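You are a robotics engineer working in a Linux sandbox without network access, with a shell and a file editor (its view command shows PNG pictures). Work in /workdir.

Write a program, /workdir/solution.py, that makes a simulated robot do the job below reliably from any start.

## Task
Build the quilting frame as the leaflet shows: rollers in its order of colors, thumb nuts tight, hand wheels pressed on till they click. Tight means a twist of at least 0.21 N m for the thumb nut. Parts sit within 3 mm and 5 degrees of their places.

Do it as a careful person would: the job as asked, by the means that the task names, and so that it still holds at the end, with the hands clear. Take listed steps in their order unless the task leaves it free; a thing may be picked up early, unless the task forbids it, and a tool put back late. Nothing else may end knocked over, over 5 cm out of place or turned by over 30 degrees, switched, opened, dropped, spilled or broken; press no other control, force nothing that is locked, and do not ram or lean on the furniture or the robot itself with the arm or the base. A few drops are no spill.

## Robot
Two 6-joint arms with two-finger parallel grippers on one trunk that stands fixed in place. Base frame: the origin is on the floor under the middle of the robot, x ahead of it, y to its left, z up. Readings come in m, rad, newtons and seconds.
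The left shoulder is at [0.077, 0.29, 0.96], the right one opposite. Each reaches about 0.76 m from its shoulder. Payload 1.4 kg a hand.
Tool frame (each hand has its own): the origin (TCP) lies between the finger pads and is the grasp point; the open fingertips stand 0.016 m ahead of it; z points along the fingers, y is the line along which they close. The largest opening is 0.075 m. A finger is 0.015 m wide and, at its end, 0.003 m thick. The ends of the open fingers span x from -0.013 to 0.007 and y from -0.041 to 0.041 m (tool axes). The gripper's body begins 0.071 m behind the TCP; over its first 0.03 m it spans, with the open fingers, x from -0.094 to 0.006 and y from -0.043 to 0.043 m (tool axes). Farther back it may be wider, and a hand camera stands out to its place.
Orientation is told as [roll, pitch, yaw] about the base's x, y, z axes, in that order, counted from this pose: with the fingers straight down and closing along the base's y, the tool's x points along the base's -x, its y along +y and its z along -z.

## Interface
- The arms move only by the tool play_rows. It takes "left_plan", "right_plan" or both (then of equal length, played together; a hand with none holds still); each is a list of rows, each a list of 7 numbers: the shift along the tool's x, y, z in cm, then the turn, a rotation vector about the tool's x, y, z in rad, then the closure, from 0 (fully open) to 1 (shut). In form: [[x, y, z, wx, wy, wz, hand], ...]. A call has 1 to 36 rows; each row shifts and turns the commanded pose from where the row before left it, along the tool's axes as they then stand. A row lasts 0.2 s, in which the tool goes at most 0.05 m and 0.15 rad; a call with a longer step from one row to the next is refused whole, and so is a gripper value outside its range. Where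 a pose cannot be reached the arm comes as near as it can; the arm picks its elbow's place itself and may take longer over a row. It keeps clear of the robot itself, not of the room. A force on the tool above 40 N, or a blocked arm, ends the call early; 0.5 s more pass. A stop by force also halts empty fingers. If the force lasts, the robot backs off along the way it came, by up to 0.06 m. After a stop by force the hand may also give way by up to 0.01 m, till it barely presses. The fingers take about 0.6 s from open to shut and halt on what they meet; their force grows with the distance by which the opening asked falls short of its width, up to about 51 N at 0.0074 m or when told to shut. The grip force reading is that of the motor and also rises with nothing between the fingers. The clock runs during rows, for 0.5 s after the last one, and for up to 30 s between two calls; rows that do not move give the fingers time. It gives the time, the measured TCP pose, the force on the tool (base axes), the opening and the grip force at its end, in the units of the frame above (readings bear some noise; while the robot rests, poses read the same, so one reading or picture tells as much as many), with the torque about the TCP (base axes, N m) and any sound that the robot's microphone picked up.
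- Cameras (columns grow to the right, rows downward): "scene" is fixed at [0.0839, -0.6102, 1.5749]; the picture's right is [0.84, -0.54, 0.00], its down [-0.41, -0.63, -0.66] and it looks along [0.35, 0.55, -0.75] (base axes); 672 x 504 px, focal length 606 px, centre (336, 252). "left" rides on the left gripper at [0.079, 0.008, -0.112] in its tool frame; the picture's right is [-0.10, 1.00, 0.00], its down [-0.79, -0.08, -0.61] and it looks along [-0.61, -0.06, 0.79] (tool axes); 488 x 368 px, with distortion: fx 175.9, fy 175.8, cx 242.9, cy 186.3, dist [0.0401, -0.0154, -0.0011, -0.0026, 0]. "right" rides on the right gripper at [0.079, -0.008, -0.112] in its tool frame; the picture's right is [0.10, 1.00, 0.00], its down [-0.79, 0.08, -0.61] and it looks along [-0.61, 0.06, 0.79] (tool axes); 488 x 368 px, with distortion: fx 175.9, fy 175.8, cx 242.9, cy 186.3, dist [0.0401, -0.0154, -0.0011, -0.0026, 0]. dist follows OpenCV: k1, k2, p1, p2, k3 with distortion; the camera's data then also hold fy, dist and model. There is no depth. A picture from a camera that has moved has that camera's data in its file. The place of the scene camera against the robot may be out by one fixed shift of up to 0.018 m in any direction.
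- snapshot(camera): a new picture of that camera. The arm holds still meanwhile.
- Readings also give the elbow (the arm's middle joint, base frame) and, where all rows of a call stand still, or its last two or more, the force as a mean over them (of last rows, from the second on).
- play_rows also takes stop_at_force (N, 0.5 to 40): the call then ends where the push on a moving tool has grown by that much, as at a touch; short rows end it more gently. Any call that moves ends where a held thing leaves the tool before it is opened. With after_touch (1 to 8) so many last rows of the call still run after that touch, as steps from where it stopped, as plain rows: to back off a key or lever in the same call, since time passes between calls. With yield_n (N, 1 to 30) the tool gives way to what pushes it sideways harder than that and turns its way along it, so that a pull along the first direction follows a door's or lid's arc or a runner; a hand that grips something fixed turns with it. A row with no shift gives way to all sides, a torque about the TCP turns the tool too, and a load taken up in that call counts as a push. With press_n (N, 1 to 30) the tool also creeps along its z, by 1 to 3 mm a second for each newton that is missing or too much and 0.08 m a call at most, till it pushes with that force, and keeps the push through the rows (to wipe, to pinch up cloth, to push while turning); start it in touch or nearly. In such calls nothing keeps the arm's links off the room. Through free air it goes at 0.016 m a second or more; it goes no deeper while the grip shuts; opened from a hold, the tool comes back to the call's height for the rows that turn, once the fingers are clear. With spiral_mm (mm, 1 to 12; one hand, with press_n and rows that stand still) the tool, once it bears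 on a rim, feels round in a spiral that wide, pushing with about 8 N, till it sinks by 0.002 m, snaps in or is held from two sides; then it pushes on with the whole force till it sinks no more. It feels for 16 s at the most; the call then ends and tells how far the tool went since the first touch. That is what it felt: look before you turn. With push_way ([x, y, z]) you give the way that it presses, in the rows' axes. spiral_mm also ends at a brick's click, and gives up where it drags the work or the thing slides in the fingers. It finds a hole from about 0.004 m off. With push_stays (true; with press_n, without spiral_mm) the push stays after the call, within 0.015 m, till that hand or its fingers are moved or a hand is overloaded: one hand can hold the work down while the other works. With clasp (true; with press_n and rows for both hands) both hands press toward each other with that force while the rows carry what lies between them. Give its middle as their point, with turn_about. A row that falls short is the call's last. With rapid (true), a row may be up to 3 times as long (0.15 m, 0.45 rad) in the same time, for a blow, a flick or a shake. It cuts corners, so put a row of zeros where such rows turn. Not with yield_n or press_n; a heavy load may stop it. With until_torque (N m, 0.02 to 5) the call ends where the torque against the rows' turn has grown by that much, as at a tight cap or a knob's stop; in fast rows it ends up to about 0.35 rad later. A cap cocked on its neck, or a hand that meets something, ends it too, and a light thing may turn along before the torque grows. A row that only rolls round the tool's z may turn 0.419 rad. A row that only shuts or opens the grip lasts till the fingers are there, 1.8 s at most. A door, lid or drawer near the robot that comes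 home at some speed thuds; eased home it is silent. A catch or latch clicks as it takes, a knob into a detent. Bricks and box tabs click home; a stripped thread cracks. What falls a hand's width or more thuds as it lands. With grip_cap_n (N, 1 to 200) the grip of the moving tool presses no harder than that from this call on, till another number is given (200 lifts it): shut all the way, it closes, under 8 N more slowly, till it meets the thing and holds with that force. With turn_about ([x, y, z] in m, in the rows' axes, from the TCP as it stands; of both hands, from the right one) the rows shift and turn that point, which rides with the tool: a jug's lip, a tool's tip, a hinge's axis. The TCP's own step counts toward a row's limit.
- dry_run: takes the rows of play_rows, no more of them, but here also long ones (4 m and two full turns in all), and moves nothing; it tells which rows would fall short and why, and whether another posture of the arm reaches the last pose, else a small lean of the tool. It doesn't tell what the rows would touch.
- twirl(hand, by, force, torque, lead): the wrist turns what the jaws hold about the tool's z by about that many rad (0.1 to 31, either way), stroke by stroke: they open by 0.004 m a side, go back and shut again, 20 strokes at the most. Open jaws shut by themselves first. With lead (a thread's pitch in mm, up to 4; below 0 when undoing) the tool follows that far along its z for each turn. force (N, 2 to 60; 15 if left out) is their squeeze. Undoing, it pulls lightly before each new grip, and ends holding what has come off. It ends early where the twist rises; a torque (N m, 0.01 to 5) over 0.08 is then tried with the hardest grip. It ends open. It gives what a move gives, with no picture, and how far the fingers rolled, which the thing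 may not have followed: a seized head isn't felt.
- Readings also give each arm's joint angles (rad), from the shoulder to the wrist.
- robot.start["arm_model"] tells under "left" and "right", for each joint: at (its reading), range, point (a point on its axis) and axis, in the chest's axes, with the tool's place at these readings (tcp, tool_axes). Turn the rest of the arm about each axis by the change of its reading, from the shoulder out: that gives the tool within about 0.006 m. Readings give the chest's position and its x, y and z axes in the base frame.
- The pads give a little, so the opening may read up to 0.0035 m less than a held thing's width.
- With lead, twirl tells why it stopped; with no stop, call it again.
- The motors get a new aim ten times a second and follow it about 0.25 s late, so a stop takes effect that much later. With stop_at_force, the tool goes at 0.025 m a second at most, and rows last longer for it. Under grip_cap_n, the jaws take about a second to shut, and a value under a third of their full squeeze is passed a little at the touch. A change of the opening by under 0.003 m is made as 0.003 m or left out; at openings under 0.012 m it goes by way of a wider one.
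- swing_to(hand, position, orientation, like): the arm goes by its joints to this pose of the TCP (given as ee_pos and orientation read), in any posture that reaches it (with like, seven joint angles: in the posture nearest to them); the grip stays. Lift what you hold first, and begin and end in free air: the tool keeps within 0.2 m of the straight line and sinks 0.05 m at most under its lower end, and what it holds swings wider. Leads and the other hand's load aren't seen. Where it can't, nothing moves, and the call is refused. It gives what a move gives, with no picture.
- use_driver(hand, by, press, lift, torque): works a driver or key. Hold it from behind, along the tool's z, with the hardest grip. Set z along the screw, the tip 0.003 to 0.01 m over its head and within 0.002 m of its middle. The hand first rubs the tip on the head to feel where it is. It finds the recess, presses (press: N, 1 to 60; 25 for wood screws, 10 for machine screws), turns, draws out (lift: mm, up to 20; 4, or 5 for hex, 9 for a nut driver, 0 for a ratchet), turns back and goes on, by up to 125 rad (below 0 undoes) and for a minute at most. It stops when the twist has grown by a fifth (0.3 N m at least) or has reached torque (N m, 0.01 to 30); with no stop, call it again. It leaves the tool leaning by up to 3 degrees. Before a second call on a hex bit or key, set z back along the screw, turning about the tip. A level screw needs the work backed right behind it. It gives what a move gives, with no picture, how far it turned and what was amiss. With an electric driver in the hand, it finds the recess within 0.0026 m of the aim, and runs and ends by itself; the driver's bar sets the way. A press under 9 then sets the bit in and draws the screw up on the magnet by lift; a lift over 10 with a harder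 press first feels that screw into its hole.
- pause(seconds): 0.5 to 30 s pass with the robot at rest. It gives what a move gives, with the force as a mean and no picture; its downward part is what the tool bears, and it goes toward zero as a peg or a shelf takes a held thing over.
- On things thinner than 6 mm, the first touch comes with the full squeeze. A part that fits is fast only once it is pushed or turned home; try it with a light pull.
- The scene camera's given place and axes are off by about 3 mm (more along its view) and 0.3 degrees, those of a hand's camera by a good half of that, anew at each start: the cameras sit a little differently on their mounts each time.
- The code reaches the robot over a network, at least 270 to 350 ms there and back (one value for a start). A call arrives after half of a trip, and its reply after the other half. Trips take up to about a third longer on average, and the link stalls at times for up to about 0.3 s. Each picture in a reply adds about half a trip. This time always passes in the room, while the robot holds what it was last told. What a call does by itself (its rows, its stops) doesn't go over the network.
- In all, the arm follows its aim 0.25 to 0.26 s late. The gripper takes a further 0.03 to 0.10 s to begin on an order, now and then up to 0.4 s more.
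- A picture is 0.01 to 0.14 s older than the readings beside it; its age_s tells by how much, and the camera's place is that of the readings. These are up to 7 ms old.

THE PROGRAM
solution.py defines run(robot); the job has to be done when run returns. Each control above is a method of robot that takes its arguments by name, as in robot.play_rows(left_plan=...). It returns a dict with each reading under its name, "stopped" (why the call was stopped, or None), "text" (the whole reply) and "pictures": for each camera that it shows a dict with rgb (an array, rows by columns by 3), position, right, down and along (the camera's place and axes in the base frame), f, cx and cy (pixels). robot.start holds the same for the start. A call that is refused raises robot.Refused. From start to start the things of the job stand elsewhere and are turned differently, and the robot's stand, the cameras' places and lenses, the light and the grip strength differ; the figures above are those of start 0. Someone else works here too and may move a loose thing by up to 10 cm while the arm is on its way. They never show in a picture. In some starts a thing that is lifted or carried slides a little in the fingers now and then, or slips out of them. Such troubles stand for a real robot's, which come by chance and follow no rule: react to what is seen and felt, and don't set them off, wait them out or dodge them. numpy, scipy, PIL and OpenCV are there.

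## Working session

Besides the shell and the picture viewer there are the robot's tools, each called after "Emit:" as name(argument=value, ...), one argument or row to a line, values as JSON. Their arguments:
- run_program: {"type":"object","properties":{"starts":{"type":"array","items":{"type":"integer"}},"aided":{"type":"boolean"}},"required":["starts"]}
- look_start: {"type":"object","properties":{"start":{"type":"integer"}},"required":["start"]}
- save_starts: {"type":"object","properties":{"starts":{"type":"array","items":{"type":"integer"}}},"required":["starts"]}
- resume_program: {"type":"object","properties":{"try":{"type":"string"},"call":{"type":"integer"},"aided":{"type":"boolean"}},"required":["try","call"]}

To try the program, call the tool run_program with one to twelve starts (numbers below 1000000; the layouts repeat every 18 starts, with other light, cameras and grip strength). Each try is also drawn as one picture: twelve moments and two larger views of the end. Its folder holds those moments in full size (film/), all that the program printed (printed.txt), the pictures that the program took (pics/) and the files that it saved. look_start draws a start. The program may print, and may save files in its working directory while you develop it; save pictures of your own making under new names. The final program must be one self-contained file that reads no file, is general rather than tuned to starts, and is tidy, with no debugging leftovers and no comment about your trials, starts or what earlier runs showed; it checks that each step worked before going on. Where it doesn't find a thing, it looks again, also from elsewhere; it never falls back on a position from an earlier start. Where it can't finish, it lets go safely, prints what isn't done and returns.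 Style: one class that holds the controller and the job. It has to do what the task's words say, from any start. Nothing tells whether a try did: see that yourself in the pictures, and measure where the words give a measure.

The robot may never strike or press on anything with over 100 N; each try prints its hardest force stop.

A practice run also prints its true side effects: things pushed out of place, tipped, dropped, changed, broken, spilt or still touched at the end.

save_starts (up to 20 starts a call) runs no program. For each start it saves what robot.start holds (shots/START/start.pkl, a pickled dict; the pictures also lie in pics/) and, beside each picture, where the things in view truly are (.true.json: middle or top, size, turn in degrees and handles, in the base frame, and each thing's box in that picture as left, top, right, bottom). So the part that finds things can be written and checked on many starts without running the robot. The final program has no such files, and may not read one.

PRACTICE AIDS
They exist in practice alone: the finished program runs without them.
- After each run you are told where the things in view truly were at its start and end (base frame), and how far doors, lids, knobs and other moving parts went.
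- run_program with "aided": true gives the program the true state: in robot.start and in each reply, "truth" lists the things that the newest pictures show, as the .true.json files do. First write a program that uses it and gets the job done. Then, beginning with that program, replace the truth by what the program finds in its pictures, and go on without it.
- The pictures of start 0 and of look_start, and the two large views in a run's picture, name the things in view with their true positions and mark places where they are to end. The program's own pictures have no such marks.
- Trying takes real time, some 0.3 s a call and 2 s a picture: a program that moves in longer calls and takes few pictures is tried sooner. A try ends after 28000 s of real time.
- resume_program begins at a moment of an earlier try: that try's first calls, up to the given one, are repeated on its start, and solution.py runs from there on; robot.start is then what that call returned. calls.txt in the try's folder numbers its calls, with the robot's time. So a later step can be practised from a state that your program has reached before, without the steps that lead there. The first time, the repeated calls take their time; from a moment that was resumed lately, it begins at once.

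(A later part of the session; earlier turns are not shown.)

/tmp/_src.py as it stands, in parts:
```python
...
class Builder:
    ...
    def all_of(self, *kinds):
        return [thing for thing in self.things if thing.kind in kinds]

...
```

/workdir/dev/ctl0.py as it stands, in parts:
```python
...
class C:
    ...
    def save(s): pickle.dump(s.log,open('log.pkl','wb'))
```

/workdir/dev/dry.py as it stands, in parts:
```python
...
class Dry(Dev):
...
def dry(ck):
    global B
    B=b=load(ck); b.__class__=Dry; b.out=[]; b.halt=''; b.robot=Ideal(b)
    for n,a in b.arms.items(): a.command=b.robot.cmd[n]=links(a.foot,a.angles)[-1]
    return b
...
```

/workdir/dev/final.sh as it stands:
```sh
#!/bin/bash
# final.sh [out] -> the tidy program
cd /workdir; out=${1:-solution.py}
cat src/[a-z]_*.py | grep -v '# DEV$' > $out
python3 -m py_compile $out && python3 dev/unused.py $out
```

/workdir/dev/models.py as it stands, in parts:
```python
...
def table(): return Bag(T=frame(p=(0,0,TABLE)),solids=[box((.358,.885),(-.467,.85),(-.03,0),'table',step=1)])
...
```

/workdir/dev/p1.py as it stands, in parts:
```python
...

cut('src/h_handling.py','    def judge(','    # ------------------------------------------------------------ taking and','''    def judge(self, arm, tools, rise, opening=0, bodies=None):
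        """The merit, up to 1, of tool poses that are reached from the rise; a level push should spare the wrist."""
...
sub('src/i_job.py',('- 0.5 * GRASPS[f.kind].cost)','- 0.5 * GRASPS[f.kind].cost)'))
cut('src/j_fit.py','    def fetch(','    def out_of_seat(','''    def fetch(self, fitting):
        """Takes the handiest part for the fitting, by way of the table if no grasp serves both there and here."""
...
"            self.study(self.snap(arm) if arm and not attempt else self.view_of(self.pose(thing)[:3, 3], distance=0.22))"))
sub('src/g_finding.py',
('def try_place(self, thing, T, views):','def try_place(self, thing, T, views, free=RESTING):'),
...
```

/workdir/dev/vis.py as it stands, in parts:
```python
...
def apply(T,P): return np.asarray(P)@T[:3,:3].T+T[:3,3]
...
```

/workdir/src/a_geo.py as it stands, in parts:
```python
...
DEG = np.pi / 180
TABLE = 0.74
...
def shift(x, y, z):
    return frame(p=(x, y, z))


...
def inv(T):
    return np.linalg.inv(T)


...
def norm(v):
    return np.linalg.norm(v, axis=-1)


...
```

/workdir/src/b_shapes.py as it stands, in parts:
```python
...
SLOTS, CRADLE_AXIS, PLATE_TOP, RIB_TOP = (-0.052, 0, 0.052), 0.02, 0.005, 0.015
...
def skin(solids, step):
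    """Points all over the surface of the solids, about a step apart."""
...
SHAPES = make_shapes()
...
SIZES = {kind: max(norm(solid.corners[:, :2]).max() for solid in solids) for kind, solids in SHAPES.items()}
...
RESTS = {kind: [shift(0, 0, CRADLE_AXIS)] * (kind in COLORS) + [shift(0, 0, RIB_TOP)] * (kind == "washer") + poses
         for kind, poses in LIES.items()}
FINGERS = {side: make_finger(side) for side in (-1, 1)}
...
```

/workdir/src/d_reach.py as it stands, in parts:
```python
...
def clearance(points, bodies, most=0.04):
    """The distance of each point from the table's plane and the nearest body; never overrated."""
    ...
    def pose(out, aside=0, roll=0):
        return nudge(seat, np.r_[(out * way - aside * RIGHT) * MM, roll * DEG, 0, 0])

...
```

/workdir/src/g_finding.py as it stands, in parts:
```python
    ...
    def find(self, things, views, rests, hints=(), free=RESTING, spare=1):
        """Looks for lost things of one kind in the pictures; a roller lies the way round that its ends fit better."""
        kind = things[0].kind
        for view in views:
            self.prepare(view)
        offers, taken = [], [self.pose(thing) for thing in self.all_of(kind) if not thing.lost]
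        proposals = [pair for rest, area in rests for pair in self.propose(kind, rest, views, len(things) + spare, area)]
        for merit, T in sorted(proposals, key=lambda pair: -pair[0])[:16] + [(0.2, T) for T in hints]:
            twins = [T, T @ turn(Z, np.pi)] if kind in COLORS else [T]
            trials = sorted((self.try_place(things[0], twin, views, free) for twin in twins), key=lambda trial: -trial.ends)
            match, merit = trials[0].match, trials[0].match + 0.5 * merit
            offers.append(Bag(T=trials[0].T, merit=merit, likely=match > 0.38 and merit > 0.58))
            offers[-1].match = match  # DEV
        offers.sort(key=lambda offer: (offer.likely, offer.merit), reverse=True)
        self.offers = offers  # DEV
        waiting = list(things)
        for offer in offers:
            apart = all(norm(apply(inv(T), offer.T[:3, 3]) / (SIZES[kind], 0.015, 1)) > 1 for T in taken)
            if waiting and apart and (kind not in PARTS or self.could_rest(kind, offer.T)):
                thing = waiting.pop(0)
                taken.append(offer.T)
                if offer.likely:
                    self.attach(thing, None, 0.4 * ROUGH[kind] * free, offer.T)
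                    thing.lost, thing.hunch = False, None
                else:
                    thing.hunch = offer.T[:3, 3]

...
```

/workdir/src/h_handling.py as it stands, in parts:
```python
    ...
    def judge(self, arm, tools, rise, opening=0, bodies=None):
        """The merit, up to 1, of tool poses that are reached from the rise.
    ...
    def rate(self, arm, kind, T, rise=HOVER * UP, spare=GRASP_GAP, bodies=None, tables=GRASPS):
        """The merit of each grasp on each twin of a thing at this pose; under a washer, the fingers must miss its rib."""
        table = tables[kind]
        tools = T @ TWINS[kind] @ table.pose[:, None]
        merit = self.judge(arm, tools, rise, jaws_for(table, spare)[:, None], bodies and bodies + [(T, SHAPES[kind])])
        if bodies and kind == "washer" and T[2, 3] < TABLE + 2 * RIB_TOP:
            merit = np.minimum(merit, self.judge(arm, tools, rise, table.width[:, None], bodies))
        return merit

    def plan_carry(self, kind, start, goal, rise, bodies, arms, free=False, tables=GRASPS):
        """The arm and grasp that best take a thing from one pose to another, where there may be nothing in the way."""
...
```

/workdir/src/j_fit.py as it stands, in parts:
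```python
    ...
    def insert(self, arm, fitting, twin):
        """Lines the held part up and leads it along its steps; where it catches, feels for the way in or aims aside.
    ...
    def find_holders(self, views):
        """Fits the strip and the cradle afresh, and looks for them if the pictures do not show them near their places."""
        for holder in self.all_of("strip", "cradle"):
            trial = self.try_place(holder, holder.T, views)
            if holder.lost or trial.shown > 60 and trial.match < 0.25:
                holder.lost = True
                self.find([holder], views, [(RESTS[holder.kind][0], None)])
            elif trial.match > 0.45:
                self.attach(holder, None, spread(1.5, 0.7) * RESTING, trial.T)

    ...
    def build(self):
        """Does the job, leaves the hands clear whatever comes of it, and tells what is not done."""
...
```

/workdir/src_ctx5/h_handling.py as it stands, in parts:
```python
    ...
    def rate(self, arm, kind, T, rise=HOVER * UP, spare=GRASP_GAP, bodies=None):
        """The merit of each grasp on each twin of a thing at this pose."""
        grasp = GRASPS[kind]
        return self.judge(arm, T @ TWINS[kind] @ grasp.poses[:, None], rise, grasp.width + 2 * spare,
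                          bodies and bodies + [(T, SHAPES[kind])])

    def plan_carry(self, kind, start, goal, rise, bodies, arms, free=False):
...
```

Emit:
resume_program(
  try="040_start173",
  call=367,
)

```text
start 173: the program ran to its end; ended at 844 s after 4 calls; force stops 0; side effects: qf cheek0 is still touched; qf rail0 is still touched; picture: runs/043_start173/film.png
truly, at the start (base frame, m): frame base middle [0.379, -0.393, 0.792], turned -138.0 degrees; side cheek middle [0.269, -0.526, 0.767], turned -136.0 degrees; cap rail middle [0.157, -0.585, 0.747], turned -132.0 degrees; side cheek middle [0.197, -0.536, 0.767], turned -143.0 degrees; cap rail middle [0.088, -0.605, 0.747], turned -135.0 degrees; orange roller middle [0.504, -0.259, 0.76], turned -137.0 degrees; white roller middle [0.58, -0.188, 0.76], turned -137.0 degrees; blue roller middle [0.542, -0.223, 0.76], turned -137.0 degrees; washer middle [0.686, -0.052, 0.756], turned -42.0 degrees; washer middle [0.726, -0.088, 0.756], turned -42.0 degrees; hand wheel middle [0.572, -0.08, 0.749], turned -73.0 degrees; hand wheel middle [0.751, -0.231, 0.749], turned -11.0 degrees; hand wheel middle [0.706, -0.29, 0.749], turned -73.0 degrees; thumb nut middle [0.024, -0.612, 0.748], turned -22.0 degrees; thumb nut middle [0.049, -0.667, 0.748], turned -42.0 degrees; thumb nut middle [0.261, -0.706, 0.748], turned -41.0 degrees
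truly, at the end (base frame, m): frame base middle [0.382, -0.407, 0.821], turned -137.0 degrees; side cheek middle [0.31, -0.476, 0.826], turned -136.0 degrees; cap rail middle [0.307, -0.468, 0.868], turned -136.0 degrees; side cheek middle [0.456, -0.341, 0.807], turned -137.0 degrees; cap rail middle [0.454, -0.333, 0.841], turned -137.0 degrees; orange roller middle [0.336, -0.368, 0.824], turned -47.0 degrees; white roller middle [0.376, -0.407, 0.837], turned -47.0 degrees; blue roller middle [0.415, -0.448, 0.851], turned -37.0 degrees; washer middle [0.601, 0.012, 0.751], turned -38.0 degrees; washer middle [0.647, -0.015, 0.746], turned -31.0 degrees; washer middle [0.514, -0.396, 0.867], turned -63.0 degrees; washer middle [0.369, -0.532, 0.893], turned -96.0 degrees; hand wheel middle [0.572, -0.08, 0.749], turned -73.0 degrees; hand wheel middle [0.751, -0.231, 0.749], turned -11.0 degrees; hand wheel middle [0.706, -0.29, 0.749], turned -73.0 degrees; thumb nut middle [0.261, -0.706, 0.748], turned -41.0 degrees
```

```bash
cd /workdir; cp solution_tidy_040.py solution.py; ls runs/043_start173/pics; python3 - <<'EOF'
from PIL import Image
import glob
fs=sorted(glob.glob('runs/043_start173/pics/*left.png'))[-2:]
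W=Image.new('RGB',(1952,736))
for k,f in enumerate(fs): W.paste(Image.open(f).convert('RGB').resize((976,736),Image.LANCZOS),(976*k,0))
W.save('v/strip173b.png')
EOF
```

```text
412_right.json
412_right.png
414_left.json
414_left.png
416_left.json
416_left.png
```

View /workdir/v/strip173b.png

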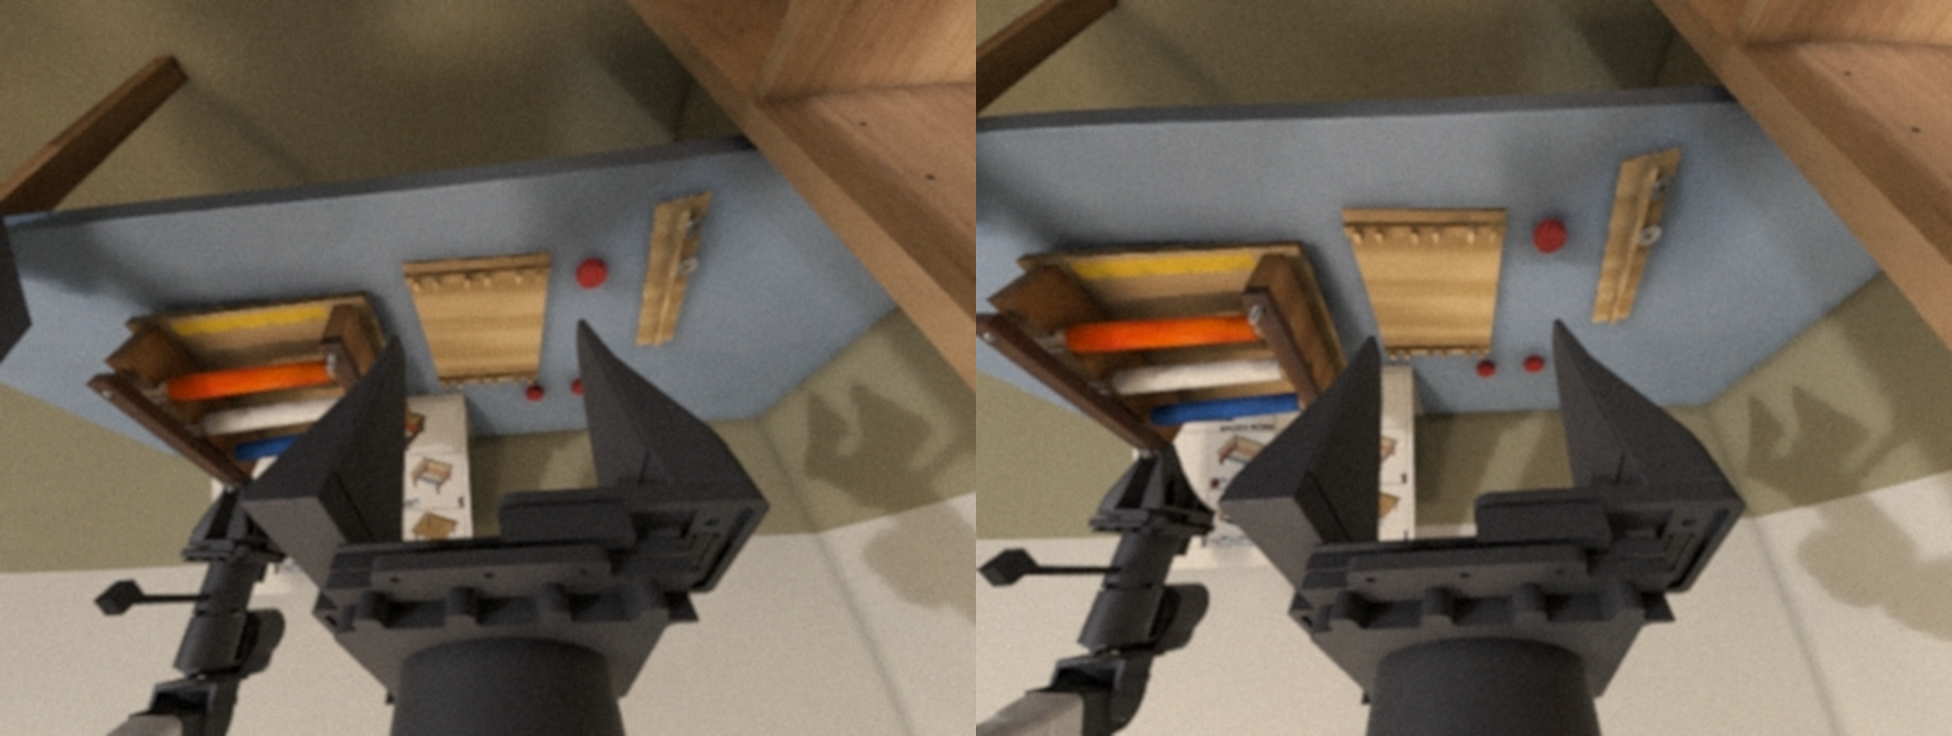

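```bash
cd /workdir; cat > dev/rib.py <<'EOF'
exec(open('/workdir/dev/dry.py').read().split("if __name__")[0])
class Rib(Dry):
    def take(s,thing,plan):
        if thing.kind=='washer' and s.pose(thing)[2,3]>TABLE+.01:
            strip=s.pose(s.all_of('strip')[0]); tool=s.pose(thing)@plan.start@plan.grasp.pose; L=inv(strip)@tool
            rib=[(strip,SHAPES['strip'][1:])]
            pts=np.vstack([apply(L@shift(0,side*plan.grasp.width/2,0),skin(FINGERS[side][:1],.001)) for side in (-1,1)])
            c=clearance(pts,[(np.eye(4),SHAPES['strip'][1:])]).min(); c2=clearance(pts,[(np.eye(4),SHAPES['strip'][:1])]).min()
            _print('washer x=%.3f arm %s merit %.2f tilt %.0f closing-vs-across %.0f rib %.1f plate %.1f sink %.1f'%((inv(strip)@s.pose(thing))[0,3],plan.arm.name,plan.merit,np.arccos(-tool[2,2])/DEG,np.arcsin(abs(L[0,1]))/DEG,c*1e3,c2*1e3,plan.grasp.sink*1e3),flush=True)
        Dry.take(s,thing,plan)
    def arrange(s,stage):
        if stage[0].kind=='nut': raise SystemExit
        Dry.arrange(s,stage)
b=dry(sys.argv[1]); b.__class__=Rib
try: b.build()
except SystemExit: pass
_print(*b.out)
EOF
export OMP_NUM_THREADS=1 OPENBLAS_NUM_THREADS=1; (time python3 dev/rib.py runs/x83/ck_survey.pkl > v/rib1.txt 2>&1) 2>&1 | grep real & python3 dev/rib.py runs/038_start152/ck_survey.pkl > v/rib2.txt 2>&1; wait; cut -c1-400 v/rib1.txt v/rib2.txt; grep -n "def set_jaws" -A16 src/f_motion.py; grep -n "^def room" -A22 src/d_reach.py; grep -n "washer" src/d_reach.py
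```

```text
real	0m40.523s
washer x=0.081 arm right merit 0.89 tilt 55 closing-vs-across 57 rib -723.0 plate -723.0 sink 4.0
washer x=0.027 arm right merit 0.84 tilt 55 closing-vs-across 37 rib -730.3 plate -730.3 sink 0.0
washer x=-0.026 arm left merit 1.00 tilt 50 closing-vs-across 27 rib -730.5 plate -730.5 sink 0.0
washer x=-0.081 arm right merit 0.57 tilt 40 closing-vs-across 77 rib -723.0 plate -723.0 sink 4.0
ch:r0.78/0 ch:r0.79/0 
   SL(0.55,-0.02,-3 m0.97) or:r0.98/0 wh:r0.97/14 bl:r0.98/10 
   SL(0.55,-0.02,-3 m0.26) ra:r0.85/0 ra:r0.85/0 wa:r0.89/55 wa:r0.84/55 wa:l1.00/50 wa:r0.57/40
washer x=0.081 arm left merit 1.00 tilt 35 closing-vs-across 1 rib -730.7 plate -730.7 sink 0.0
washer x=0.027 arm left merit 1.00 tilt 55 closing-vs-across 11 rib -730.3 plate -730.3 sink 0.0
washer x=-0.081 arm left merit 1.00 tilt 0 closing-vs-across 1 rib -728.5 plate -728.5 sink 0.0
washer x=-0.027 arm left merit 1.00 tilt 30 closing-vs-across 11 rib -730.6 plate -730.6 sink 0.0
ch:r0.78/55 ch:r0.79/20 
   SL(0.53,-0.01,-18 m0.73) or:l0.92/14 wh:l0.91/10 bl:l0.88/10 
   SL(0.50,-0.03,-9 m0.65) ra:r0.86/40 ra:r0.85/5 wa:l1.00/35 wa:l1.00/55 wa:l1.00/0 wa:l1.00/30
81:    def set_jaws(self, openings, **options):
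82-        """Opens or shuts each hand to its width and waits for the fingers."""
83-        self.play([(arm, [posture(arm.foot, arm.command)], [np.clip(1 - width / STROKE, 0, 1)])
84-                   for arm, width in openings], still=2, **options)
85-
86-    def obstacles(self, without=(), arms=()):
87-        """All that a hand could meet; the frame counts at its last known place even while it is sought."""
88-        skipped = [*without, *(arm.held for arm in self.arms.values())]
89-        known = [t for t in self.things if not t.lost or t is self.base and self.stages]
90-        bodies = [(self.pose(t), SHAPES[t.kind]) for t in known if not any(t is s for s in skipped)]
91-        bodies += [(self.table.T, self.table.fence), (np.eye(4), TRUNK)]
92-        for arm in arms:
93-            joints = links(arm.root.T, arm.angles + arm.joints.T)
94-            bodies += [(joints[-1], PALM + LENS)] + [(joints[i], solids) for i, solids in LIMBS.items()]
95-        return bodies
96-
97-    def other(self, arm):
110:def room(root, angles, opening, bodies, load=np.zeros((0, 4)), extra=0):
111-    """For each posture, the least distance of arm and load from the bodies, as a share of the distance liked."""
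112-    frames = links(root, angles)
113-    parts = [(frames[-1], np.vstack([HAND_SKIN, load]))] + [(frames[i], points) for i, points in LIMB_SKINS.items()]
114-    for side, points in FINGER_SKINS.items():
115-        parts.append((frames[-1].copy(), points))
116-        parts[-1][0][:, :3, 3] += side / 2 * np.reshape(opening, (-1, 1)) * frames[-1][:, :3, Y]
117-    points = np.concatenate([apply(T, part[:, :3]) for T, part in parts], 1)
118-    liked = np.concatenate([part[:, 3] for _, part in parts]) + extra
119-    return (clearance(points.reshape(-1, 3), bodies).reshape(len(angles), -1) / liked).min(1)
120-
121-
122-def limits(arm):
123-    """The readings between which both the joints themselves and their readings stay in range."""
124-    return JOINT_LOW - np.minimum(arm.joints.T, 0), JOINT_HIGH - np.maximum(arm.joints.T, 0)
125-
126-
127-def comfort(arm, angles):
128-    """How far the postures keep from the joints' limits, as a share of what is liked."""
129-    low, high = limits(arm)
130-    return (np.minimum(angles - low, high - angles) / ELBOW_ROOM).min(-1)
131-
132-
30:        "washer": [row for tilt in range(0, 56, 5) for row in
37:        usual["washer"] += low_grasps(0.022, 0.002, 0, tilts=(tilt, tilt), within=corner, sink=0.004)
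156:             {"cradle": 1, "white": 1, "strip": 1, "wheel": 3, "nut": 4, "washer": 4})
158:PARTS = ("base", "cheek", *COLORS, "rail", "washer", "nut", "wheel")
159:HOLDERS = {"washer": ("strip", (0.11, 0.008), [shift(x, 0, RIB_TOP) for x in (-0.081, -0.027, 0.027, 0.081)]),
201:    washers = [fitting("washer", shift(x, y, RAIL_TOP), 18, [23, 20, 17, 14, 11, 8], short=8) for x, y in STUDS]
205:    return [cheeks, rollers, rails + washers, nuts[::2], nuts[1::2], wheels]
```

```bash
cd /workdir; sed -n 22,48p src/d_reach.py; cat dev/layouts.txt; python3 - <<'EOF'
import sys; sys.path.insert(0,'dev'); from ed import *
sub('src/h_handling.py',
('''        """The merit of each grasp on each twin of a thing at this pose; under a washer, the fingers must miss its rib."""
''','''        """The merit of each grasp on each twin of a thing at this pose.

        Under a washer the fingers must miss its rib; bearing down there is a last resort, as it can jerk the strip round.
        """
'''),
('''            merit = np.minimum(merit, self.judge(arm, tools, rise, table.width[:, None], bodies))
''','''            merit = np.minimum(merit, self.judge(arm, tools, rise, table.width[:, None], bodies))
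            if T[2, 3] > TABLE + 2 * PLATE_TOP:
                merit[table.sink > 0] = merit[table.sink > 0].clip(max=0.22)
'''))
sub('src/g_finding.py',
('''        waiting = list(things)
        for offer in offers:
            apart = all(norm(apply(inv(T), offer.T[:3, 3]) / (SIZES[kind], 0.015, 1)) > 1 for T in taken)
''','''        waiting, spacing = list(things), (0.021, 0.021, 0.03) if kind == "washer" else (SIZES[kind], 0.015, 1)
        for offer in offers:
            apart = all(norm(apply(inv(T), offer.T[:3, 3]) / spacing) > 1 for T in taken)
'''))
sub('src/j_fit.py',
('''            if holder.lost or trial.shown > 60 and trial.match < 0.25:
                holder.lost = True
                self.find([holder], views, [(RESTS[holder.kind][0], None)])
''','''            if holder.lost or trial.shown > 60 and trial.match <= 0.45:
                gone, holder.lost = holder.lost or trial.match < 0.25, True
                self.find([holder], views, [(RESTS[holder.kind][0], None)])
                holder.lost = holder.lost and gone
'''))
EOF
sed -i "s/ rib %.1f plate %.1f sink/ %.0s%.0s sink/" dev/rib.py
export OMP_NUM_THREADS=1 OPENBLAS_NUM_THREADS=1; python3 dev/rib.py runs/x83/ck_survey.pkl 2>&1 | cut -c1-300
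```

```text
def make_grasps():
    """For each part its usual grasps, and those with the further ones that take it when it has fallen over."""
    either = dict(flips=(0, np.pi))
    usual = {
        "cheek": grasps(0.02, lambda tilt: 0.036, 0.012, places=(-0.03, 0, 0.03)),
        "rail": low_grasps(0.02, 0.003, 0.006, places=(-0.04, -0.02, 0, 0.02, 0.04), tilts=(0, 45)),
        "washer": [row for tilt in range(0, 56, 5) for row in
                   grasps(0.022, lambda _: 0.001, 0.0045, tilts=(tilt, tilt), back=0.003 * np.sin(tilt * DEG))],
        "nut": low_grasps(0.0266, 0.0035, 0.006),
        "wheel": low_grasps(0.0306, 0.003, 0.005, tilts=(-30, 55)),
    }
    for tilt in (0, 10, 20, 30, 40, 50, 55):
        corner = shift(max(0.007 * np.cos(tilt * DEG) - MM / np.tan(max(tilt, 1) * DEG), 0), 0, 0)
        usual["washer"] += low_grasps(0.022, 0.002, 0, tilts=(tilt, tilt), within=corner, sink=0.004)
    for color in COLORS:
        usual[color] = grasps(0.025, lambda tilt: 0, 0.006, places=(-0.04, -0.02, 0, 0.02, 0.04), tilts=(0, 45), **either)
    further = {
        "cheek": low_grasps(CHEEK_HEIGHT, 0.003, 0.006, places=both(0.029), tilts=(0, 45), **either,
                            within=inv(LIES["cheek"][1]) @ shift(0, -CHEEK_HEIGHT / 2, 0)),
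        "rail": low_grasps(RAIL_HEIGHT, 0.0115, 0.004, places=(-0.03, 0, 0.03), tilts=(0, 25), **either,
                           within=inv(LIES["rail"][1]) @ shift(0, -RAIL_HEIGHT / 2, 0)),
    }
    for x in both(0.029):
        tooth = shift(x, 0, 0) @ turn(Z, 90 * DEG)
        further["cheek"] += low_grasps(0.0448, 0.0445, 0.004, tilts=(-50, 80), within=tooth, widest=0.0535)
028_start54 028_start55 028_start56 028_start57 028_start58 028_start59 028_start60 027_start43 028_start62 027_start45 028_start64 x83 028_start66 024_start13 024_start14 027_start51 027_start52 027_start53
washer x=0.027 arm right merit 0.84 tilt 55 closing-vs-across 37  sink 0.0
washer x=-0.026 arm right merit 0.72 tilt 50 closing-vs-across 37  sink 0.0
washer x=0.081 arm right merit 0.22 tilt 55 closing-vs-across 57  sink 4.0
washer x=-0.081 arm right merit 0.22 tilt 40 closing-vs-across 67  sink 4.0
ch:r0.78/0 ch:r0.79/0 
   SL(0.55,-0.02,-3 m0.97) or:r0.98/0 wh:r0.97/14 bl:r0.98/10 
   SL(0.55,-0.02,-3 m0.17) ra:r0.85/0 ra:r0.85/0 wa:r0.84/55 wa:r0.72/50 wa:r0.22/55 wa:r0.22/40
```

```bash
cd /workdir; python3 - <<'EOF'
import sys; sys.path.insert(0,'dev'); from ed import *
sub('src/h_handling.py',
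('''        Under a washer the fingers must miss its rib; bearing down there is a last resort, as it can jerk the strip round.
''','''        Under a washer the fingers must miss its rib. Bearing down on the rib is a last resort, best done lengthwise,
        since fingers that lie askew across it jerk the strip round.
'''),
('''                merit[table.sink > 0] = merit[table.sink > 0].clip(max=0.22)
''','''                lengthwise = tools[..., :3, Y] @ self.pose(self.all_of("strip")[0])[:3, X]
                merit = np.minimum(merit, np.where(table.sink[:, None] > 0, 0.17 + 0.25 * lengthwise ** 10, 1))
'''))
EOF
export OMP_NUM_THREADS=1 OPENBLAS_NUM_THREADS=1; L="x83 $(tr ' ' '\n' < dev/layouts.txt | grep -v x83)"; printf '%s\n' $L | timeout 500 xargs -P2 -I{} sh -c 'python3 dev/rib.py runs/{}/ck_survey.pkl > v/rib_{}.txt 2>&1'; for r in $L; do echo "== $r"; grep -v "sink 0.0" v/rib_$r.txt | tail -4 | grep -v "or:\|^ch:" | cut -c1-260; done
```

```text
== x83
washer x=0.081 arm right merit 0.36 tilt 55 closing-vs-across 77  sink 4.0
   SL(0.55,-0.02,-3 m0.17) ra:r0.85/0 ra:r0.85/0 wa:r0.84/55 wa:r0.72/50 wa:r0.42/40 wa:r0.36/55
== 028_start54
   SL(0.48,-0.05,0 m0.64) ra:r0.86/30 ra:r0.86/0 wa:l1.00/50 wa:l0.96/55 wa:l1.00/40 wa:l1.00/45
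== 028_start55
   SL(0.51,-0.05,-18 m0.25) ra:r0.69/45 ra:r0.86/5 wa:l1.00/45 wa:l0.92/55 wa:l0.99/0 wa:l0.26/35
== 028_start56
   SL(0.50,-0.04,-9 m0.65) ra:r0.86/40 ra:r0.86/15 wa:l1.00/35 wa:l1.00/55 wa:l1.00/25 wa:l1.00/50
== 028_start57
   SL(0.51,-0.03,-9 m0.65) ra:r0.86/35 ra:r0.85/5 wa:l1.00/35 wa:l1.00/55 wa:l1.00/20 wa:l1.00/45
== 028_start58
   SL(0.50,-0.01,0 m0.60) ra:r0.85/35 ra:r0.85/5 wa:l1.00/35 wa:l0.74/55 wa:l0.86/0 wa:l0.78/30
== 028_start59
   SL(0.50,-0.03,-9 m0.65) ra:r0.85/35 ra:r0.85/10 wa:l1.00/45 wa:l0.98/55 wa:l1.00/30 wa:l1.00/25
== 028_start60
   SL(0.47,-0.03,0 m0.62) ra:r0.85/35 ra:r0.85/15 wa:l1.00/30 wa:l1.00/55 wa:l1.00/30 wa:l1.00/45
== 027_start43
   SL(0.50,-0.04,-9 m0.65) ra:r0.86/35 ra:r0.85/0 wa:l1.00/35 wa:l0.95/55 wa:l1.00/30 wa:l1.00/40
== 028_start62
   SL(0.50,-0.03,-9 m0.66) ra:r0.86/40 ra:r0.85/5 wa:l1.00/40 wa:l1.00/55 wa:l1.00/0 wa:l1.00/30
== 027_start45
   SL(0.47,0.01,0 m0.55) ra:r0.85/35 ra:r0.85/30 wa:l1.00/25 wa:l1.00/45 wa:l1.00/5 wa:l0.72/0
== 028_start64
   SL(0.50,-0.05,-9 m0.67) ra:r0.86/30 ra:r0.86/5 wa:l1.00/40 wa:l0.95/55 wa:l1.00/30 wa:l0.99/40
== 028_start66
   SL(0.52,-0.04,-9 m0.66) ra:r0.85/40 ra:r0.85/15 wa:l1.00/35 wa:l0.96/55 wa:l1.00/0 wa:l1.00/25
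== 024_start13
   SL(0.51,-0.01,-9 m0.32) ra:r0.82/45 ra:r0.85/10 wa:l1.00/35 wa:l1.00/55 wa:l0.99/0 wa:l0.35/35
== 024_start14
   SL(0.50,-0.05,-9 m0.64) ra:r0.86/40 ra:r0.86/5 wa:l1.00/35 wa:l1.00/55 wa:l1.00/20 wa:l0.41/20
== 027_start51
   SL(0.49,-0.01,0 m0.62) ra:r0.86/30 ra:r0.85/5 wa:l1.00/35 wa:l0.95/55 wa:l0.99/20 wa:l0.98/55
== 027_start52
   SL(0.51,-0.01,-9 m0.32) ra:r0.86/45 ra:r0.85/0 wa:l1.00/40 wa:l1.00/55 wa:l0.99/0 wa:l0.35/35
== 027_start53
   SL(0.51,-0.03,-24 m0.18) 
   SL(0.49,-0.05,-9 m0.62) ra:r0.85/30 ra:r0.85/0 wa:l1.00/40 wa:l0.75/55 wa:l0.84/0 wa:l0.42/30
```

```bash
cd /workdir; dev/final.sh; cp -r src src_ctx20; python3 -m py_compile solution.py && echo ok; diff solution_tidy_040.py solution.py; grep -c "DEV" solution.py
```

```text
2409 lines; long: []
ok
1369c1369
<         waiting = list(things)
---
>         waiting, spacing = list(things), (0.021, 0.021, 0.03) if kind == "washer" else (SIZES[kind], 0.015, 1)
1371c1371
<             apart = all(norm(apply(inv(T), offer.T[:3, 3]) / (SIZES[kind], 0.015, 1)) > 1 for T in taken)
---
>             apart = all(norm(apply(inv(T), offer.T[:3, 3]) / spacing) > 1 for T in taken)
1428c1428,1432
<         """The merit of each grasp on each twin of a thing at this pose; under a washer, the fingers must miss its rib."""
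---
>         """The merit of each grasp on each twin of a thing at this pose.
> 
>         Under a washer the fingers must miss its rib. Bearing down on the rib is a last resort, best done lengthwise,
>         since fingers that lie askew across it jerk the strip round.
>         """
1433a1438,1440
>             if T[2, 3] > TABLE + 2 * PLATE_TOP:
>                 lengthwise = tools[..., :3, Y] @ self.pose(self.all_of("strip")[0])[:3, X]
>                 merit = np.minimum(merit, np.where(table.sink[:, None] > 0, 0.17 + 0.25 * lengthwise ** 10, 1))
2252,2253c2259,2260
<             if holder.lost or trial.shown > 60 and trial.match < 0.25:
<                 holder.lost = True
---
>             if holder.lost or trial.shown > 60 and trial.match <= 0.45:
>                 gone, holder.lost = holder.lost or trial.match < 0.25, True
2254a2262
>                 holder.lost = holder.lost and gone
0
```

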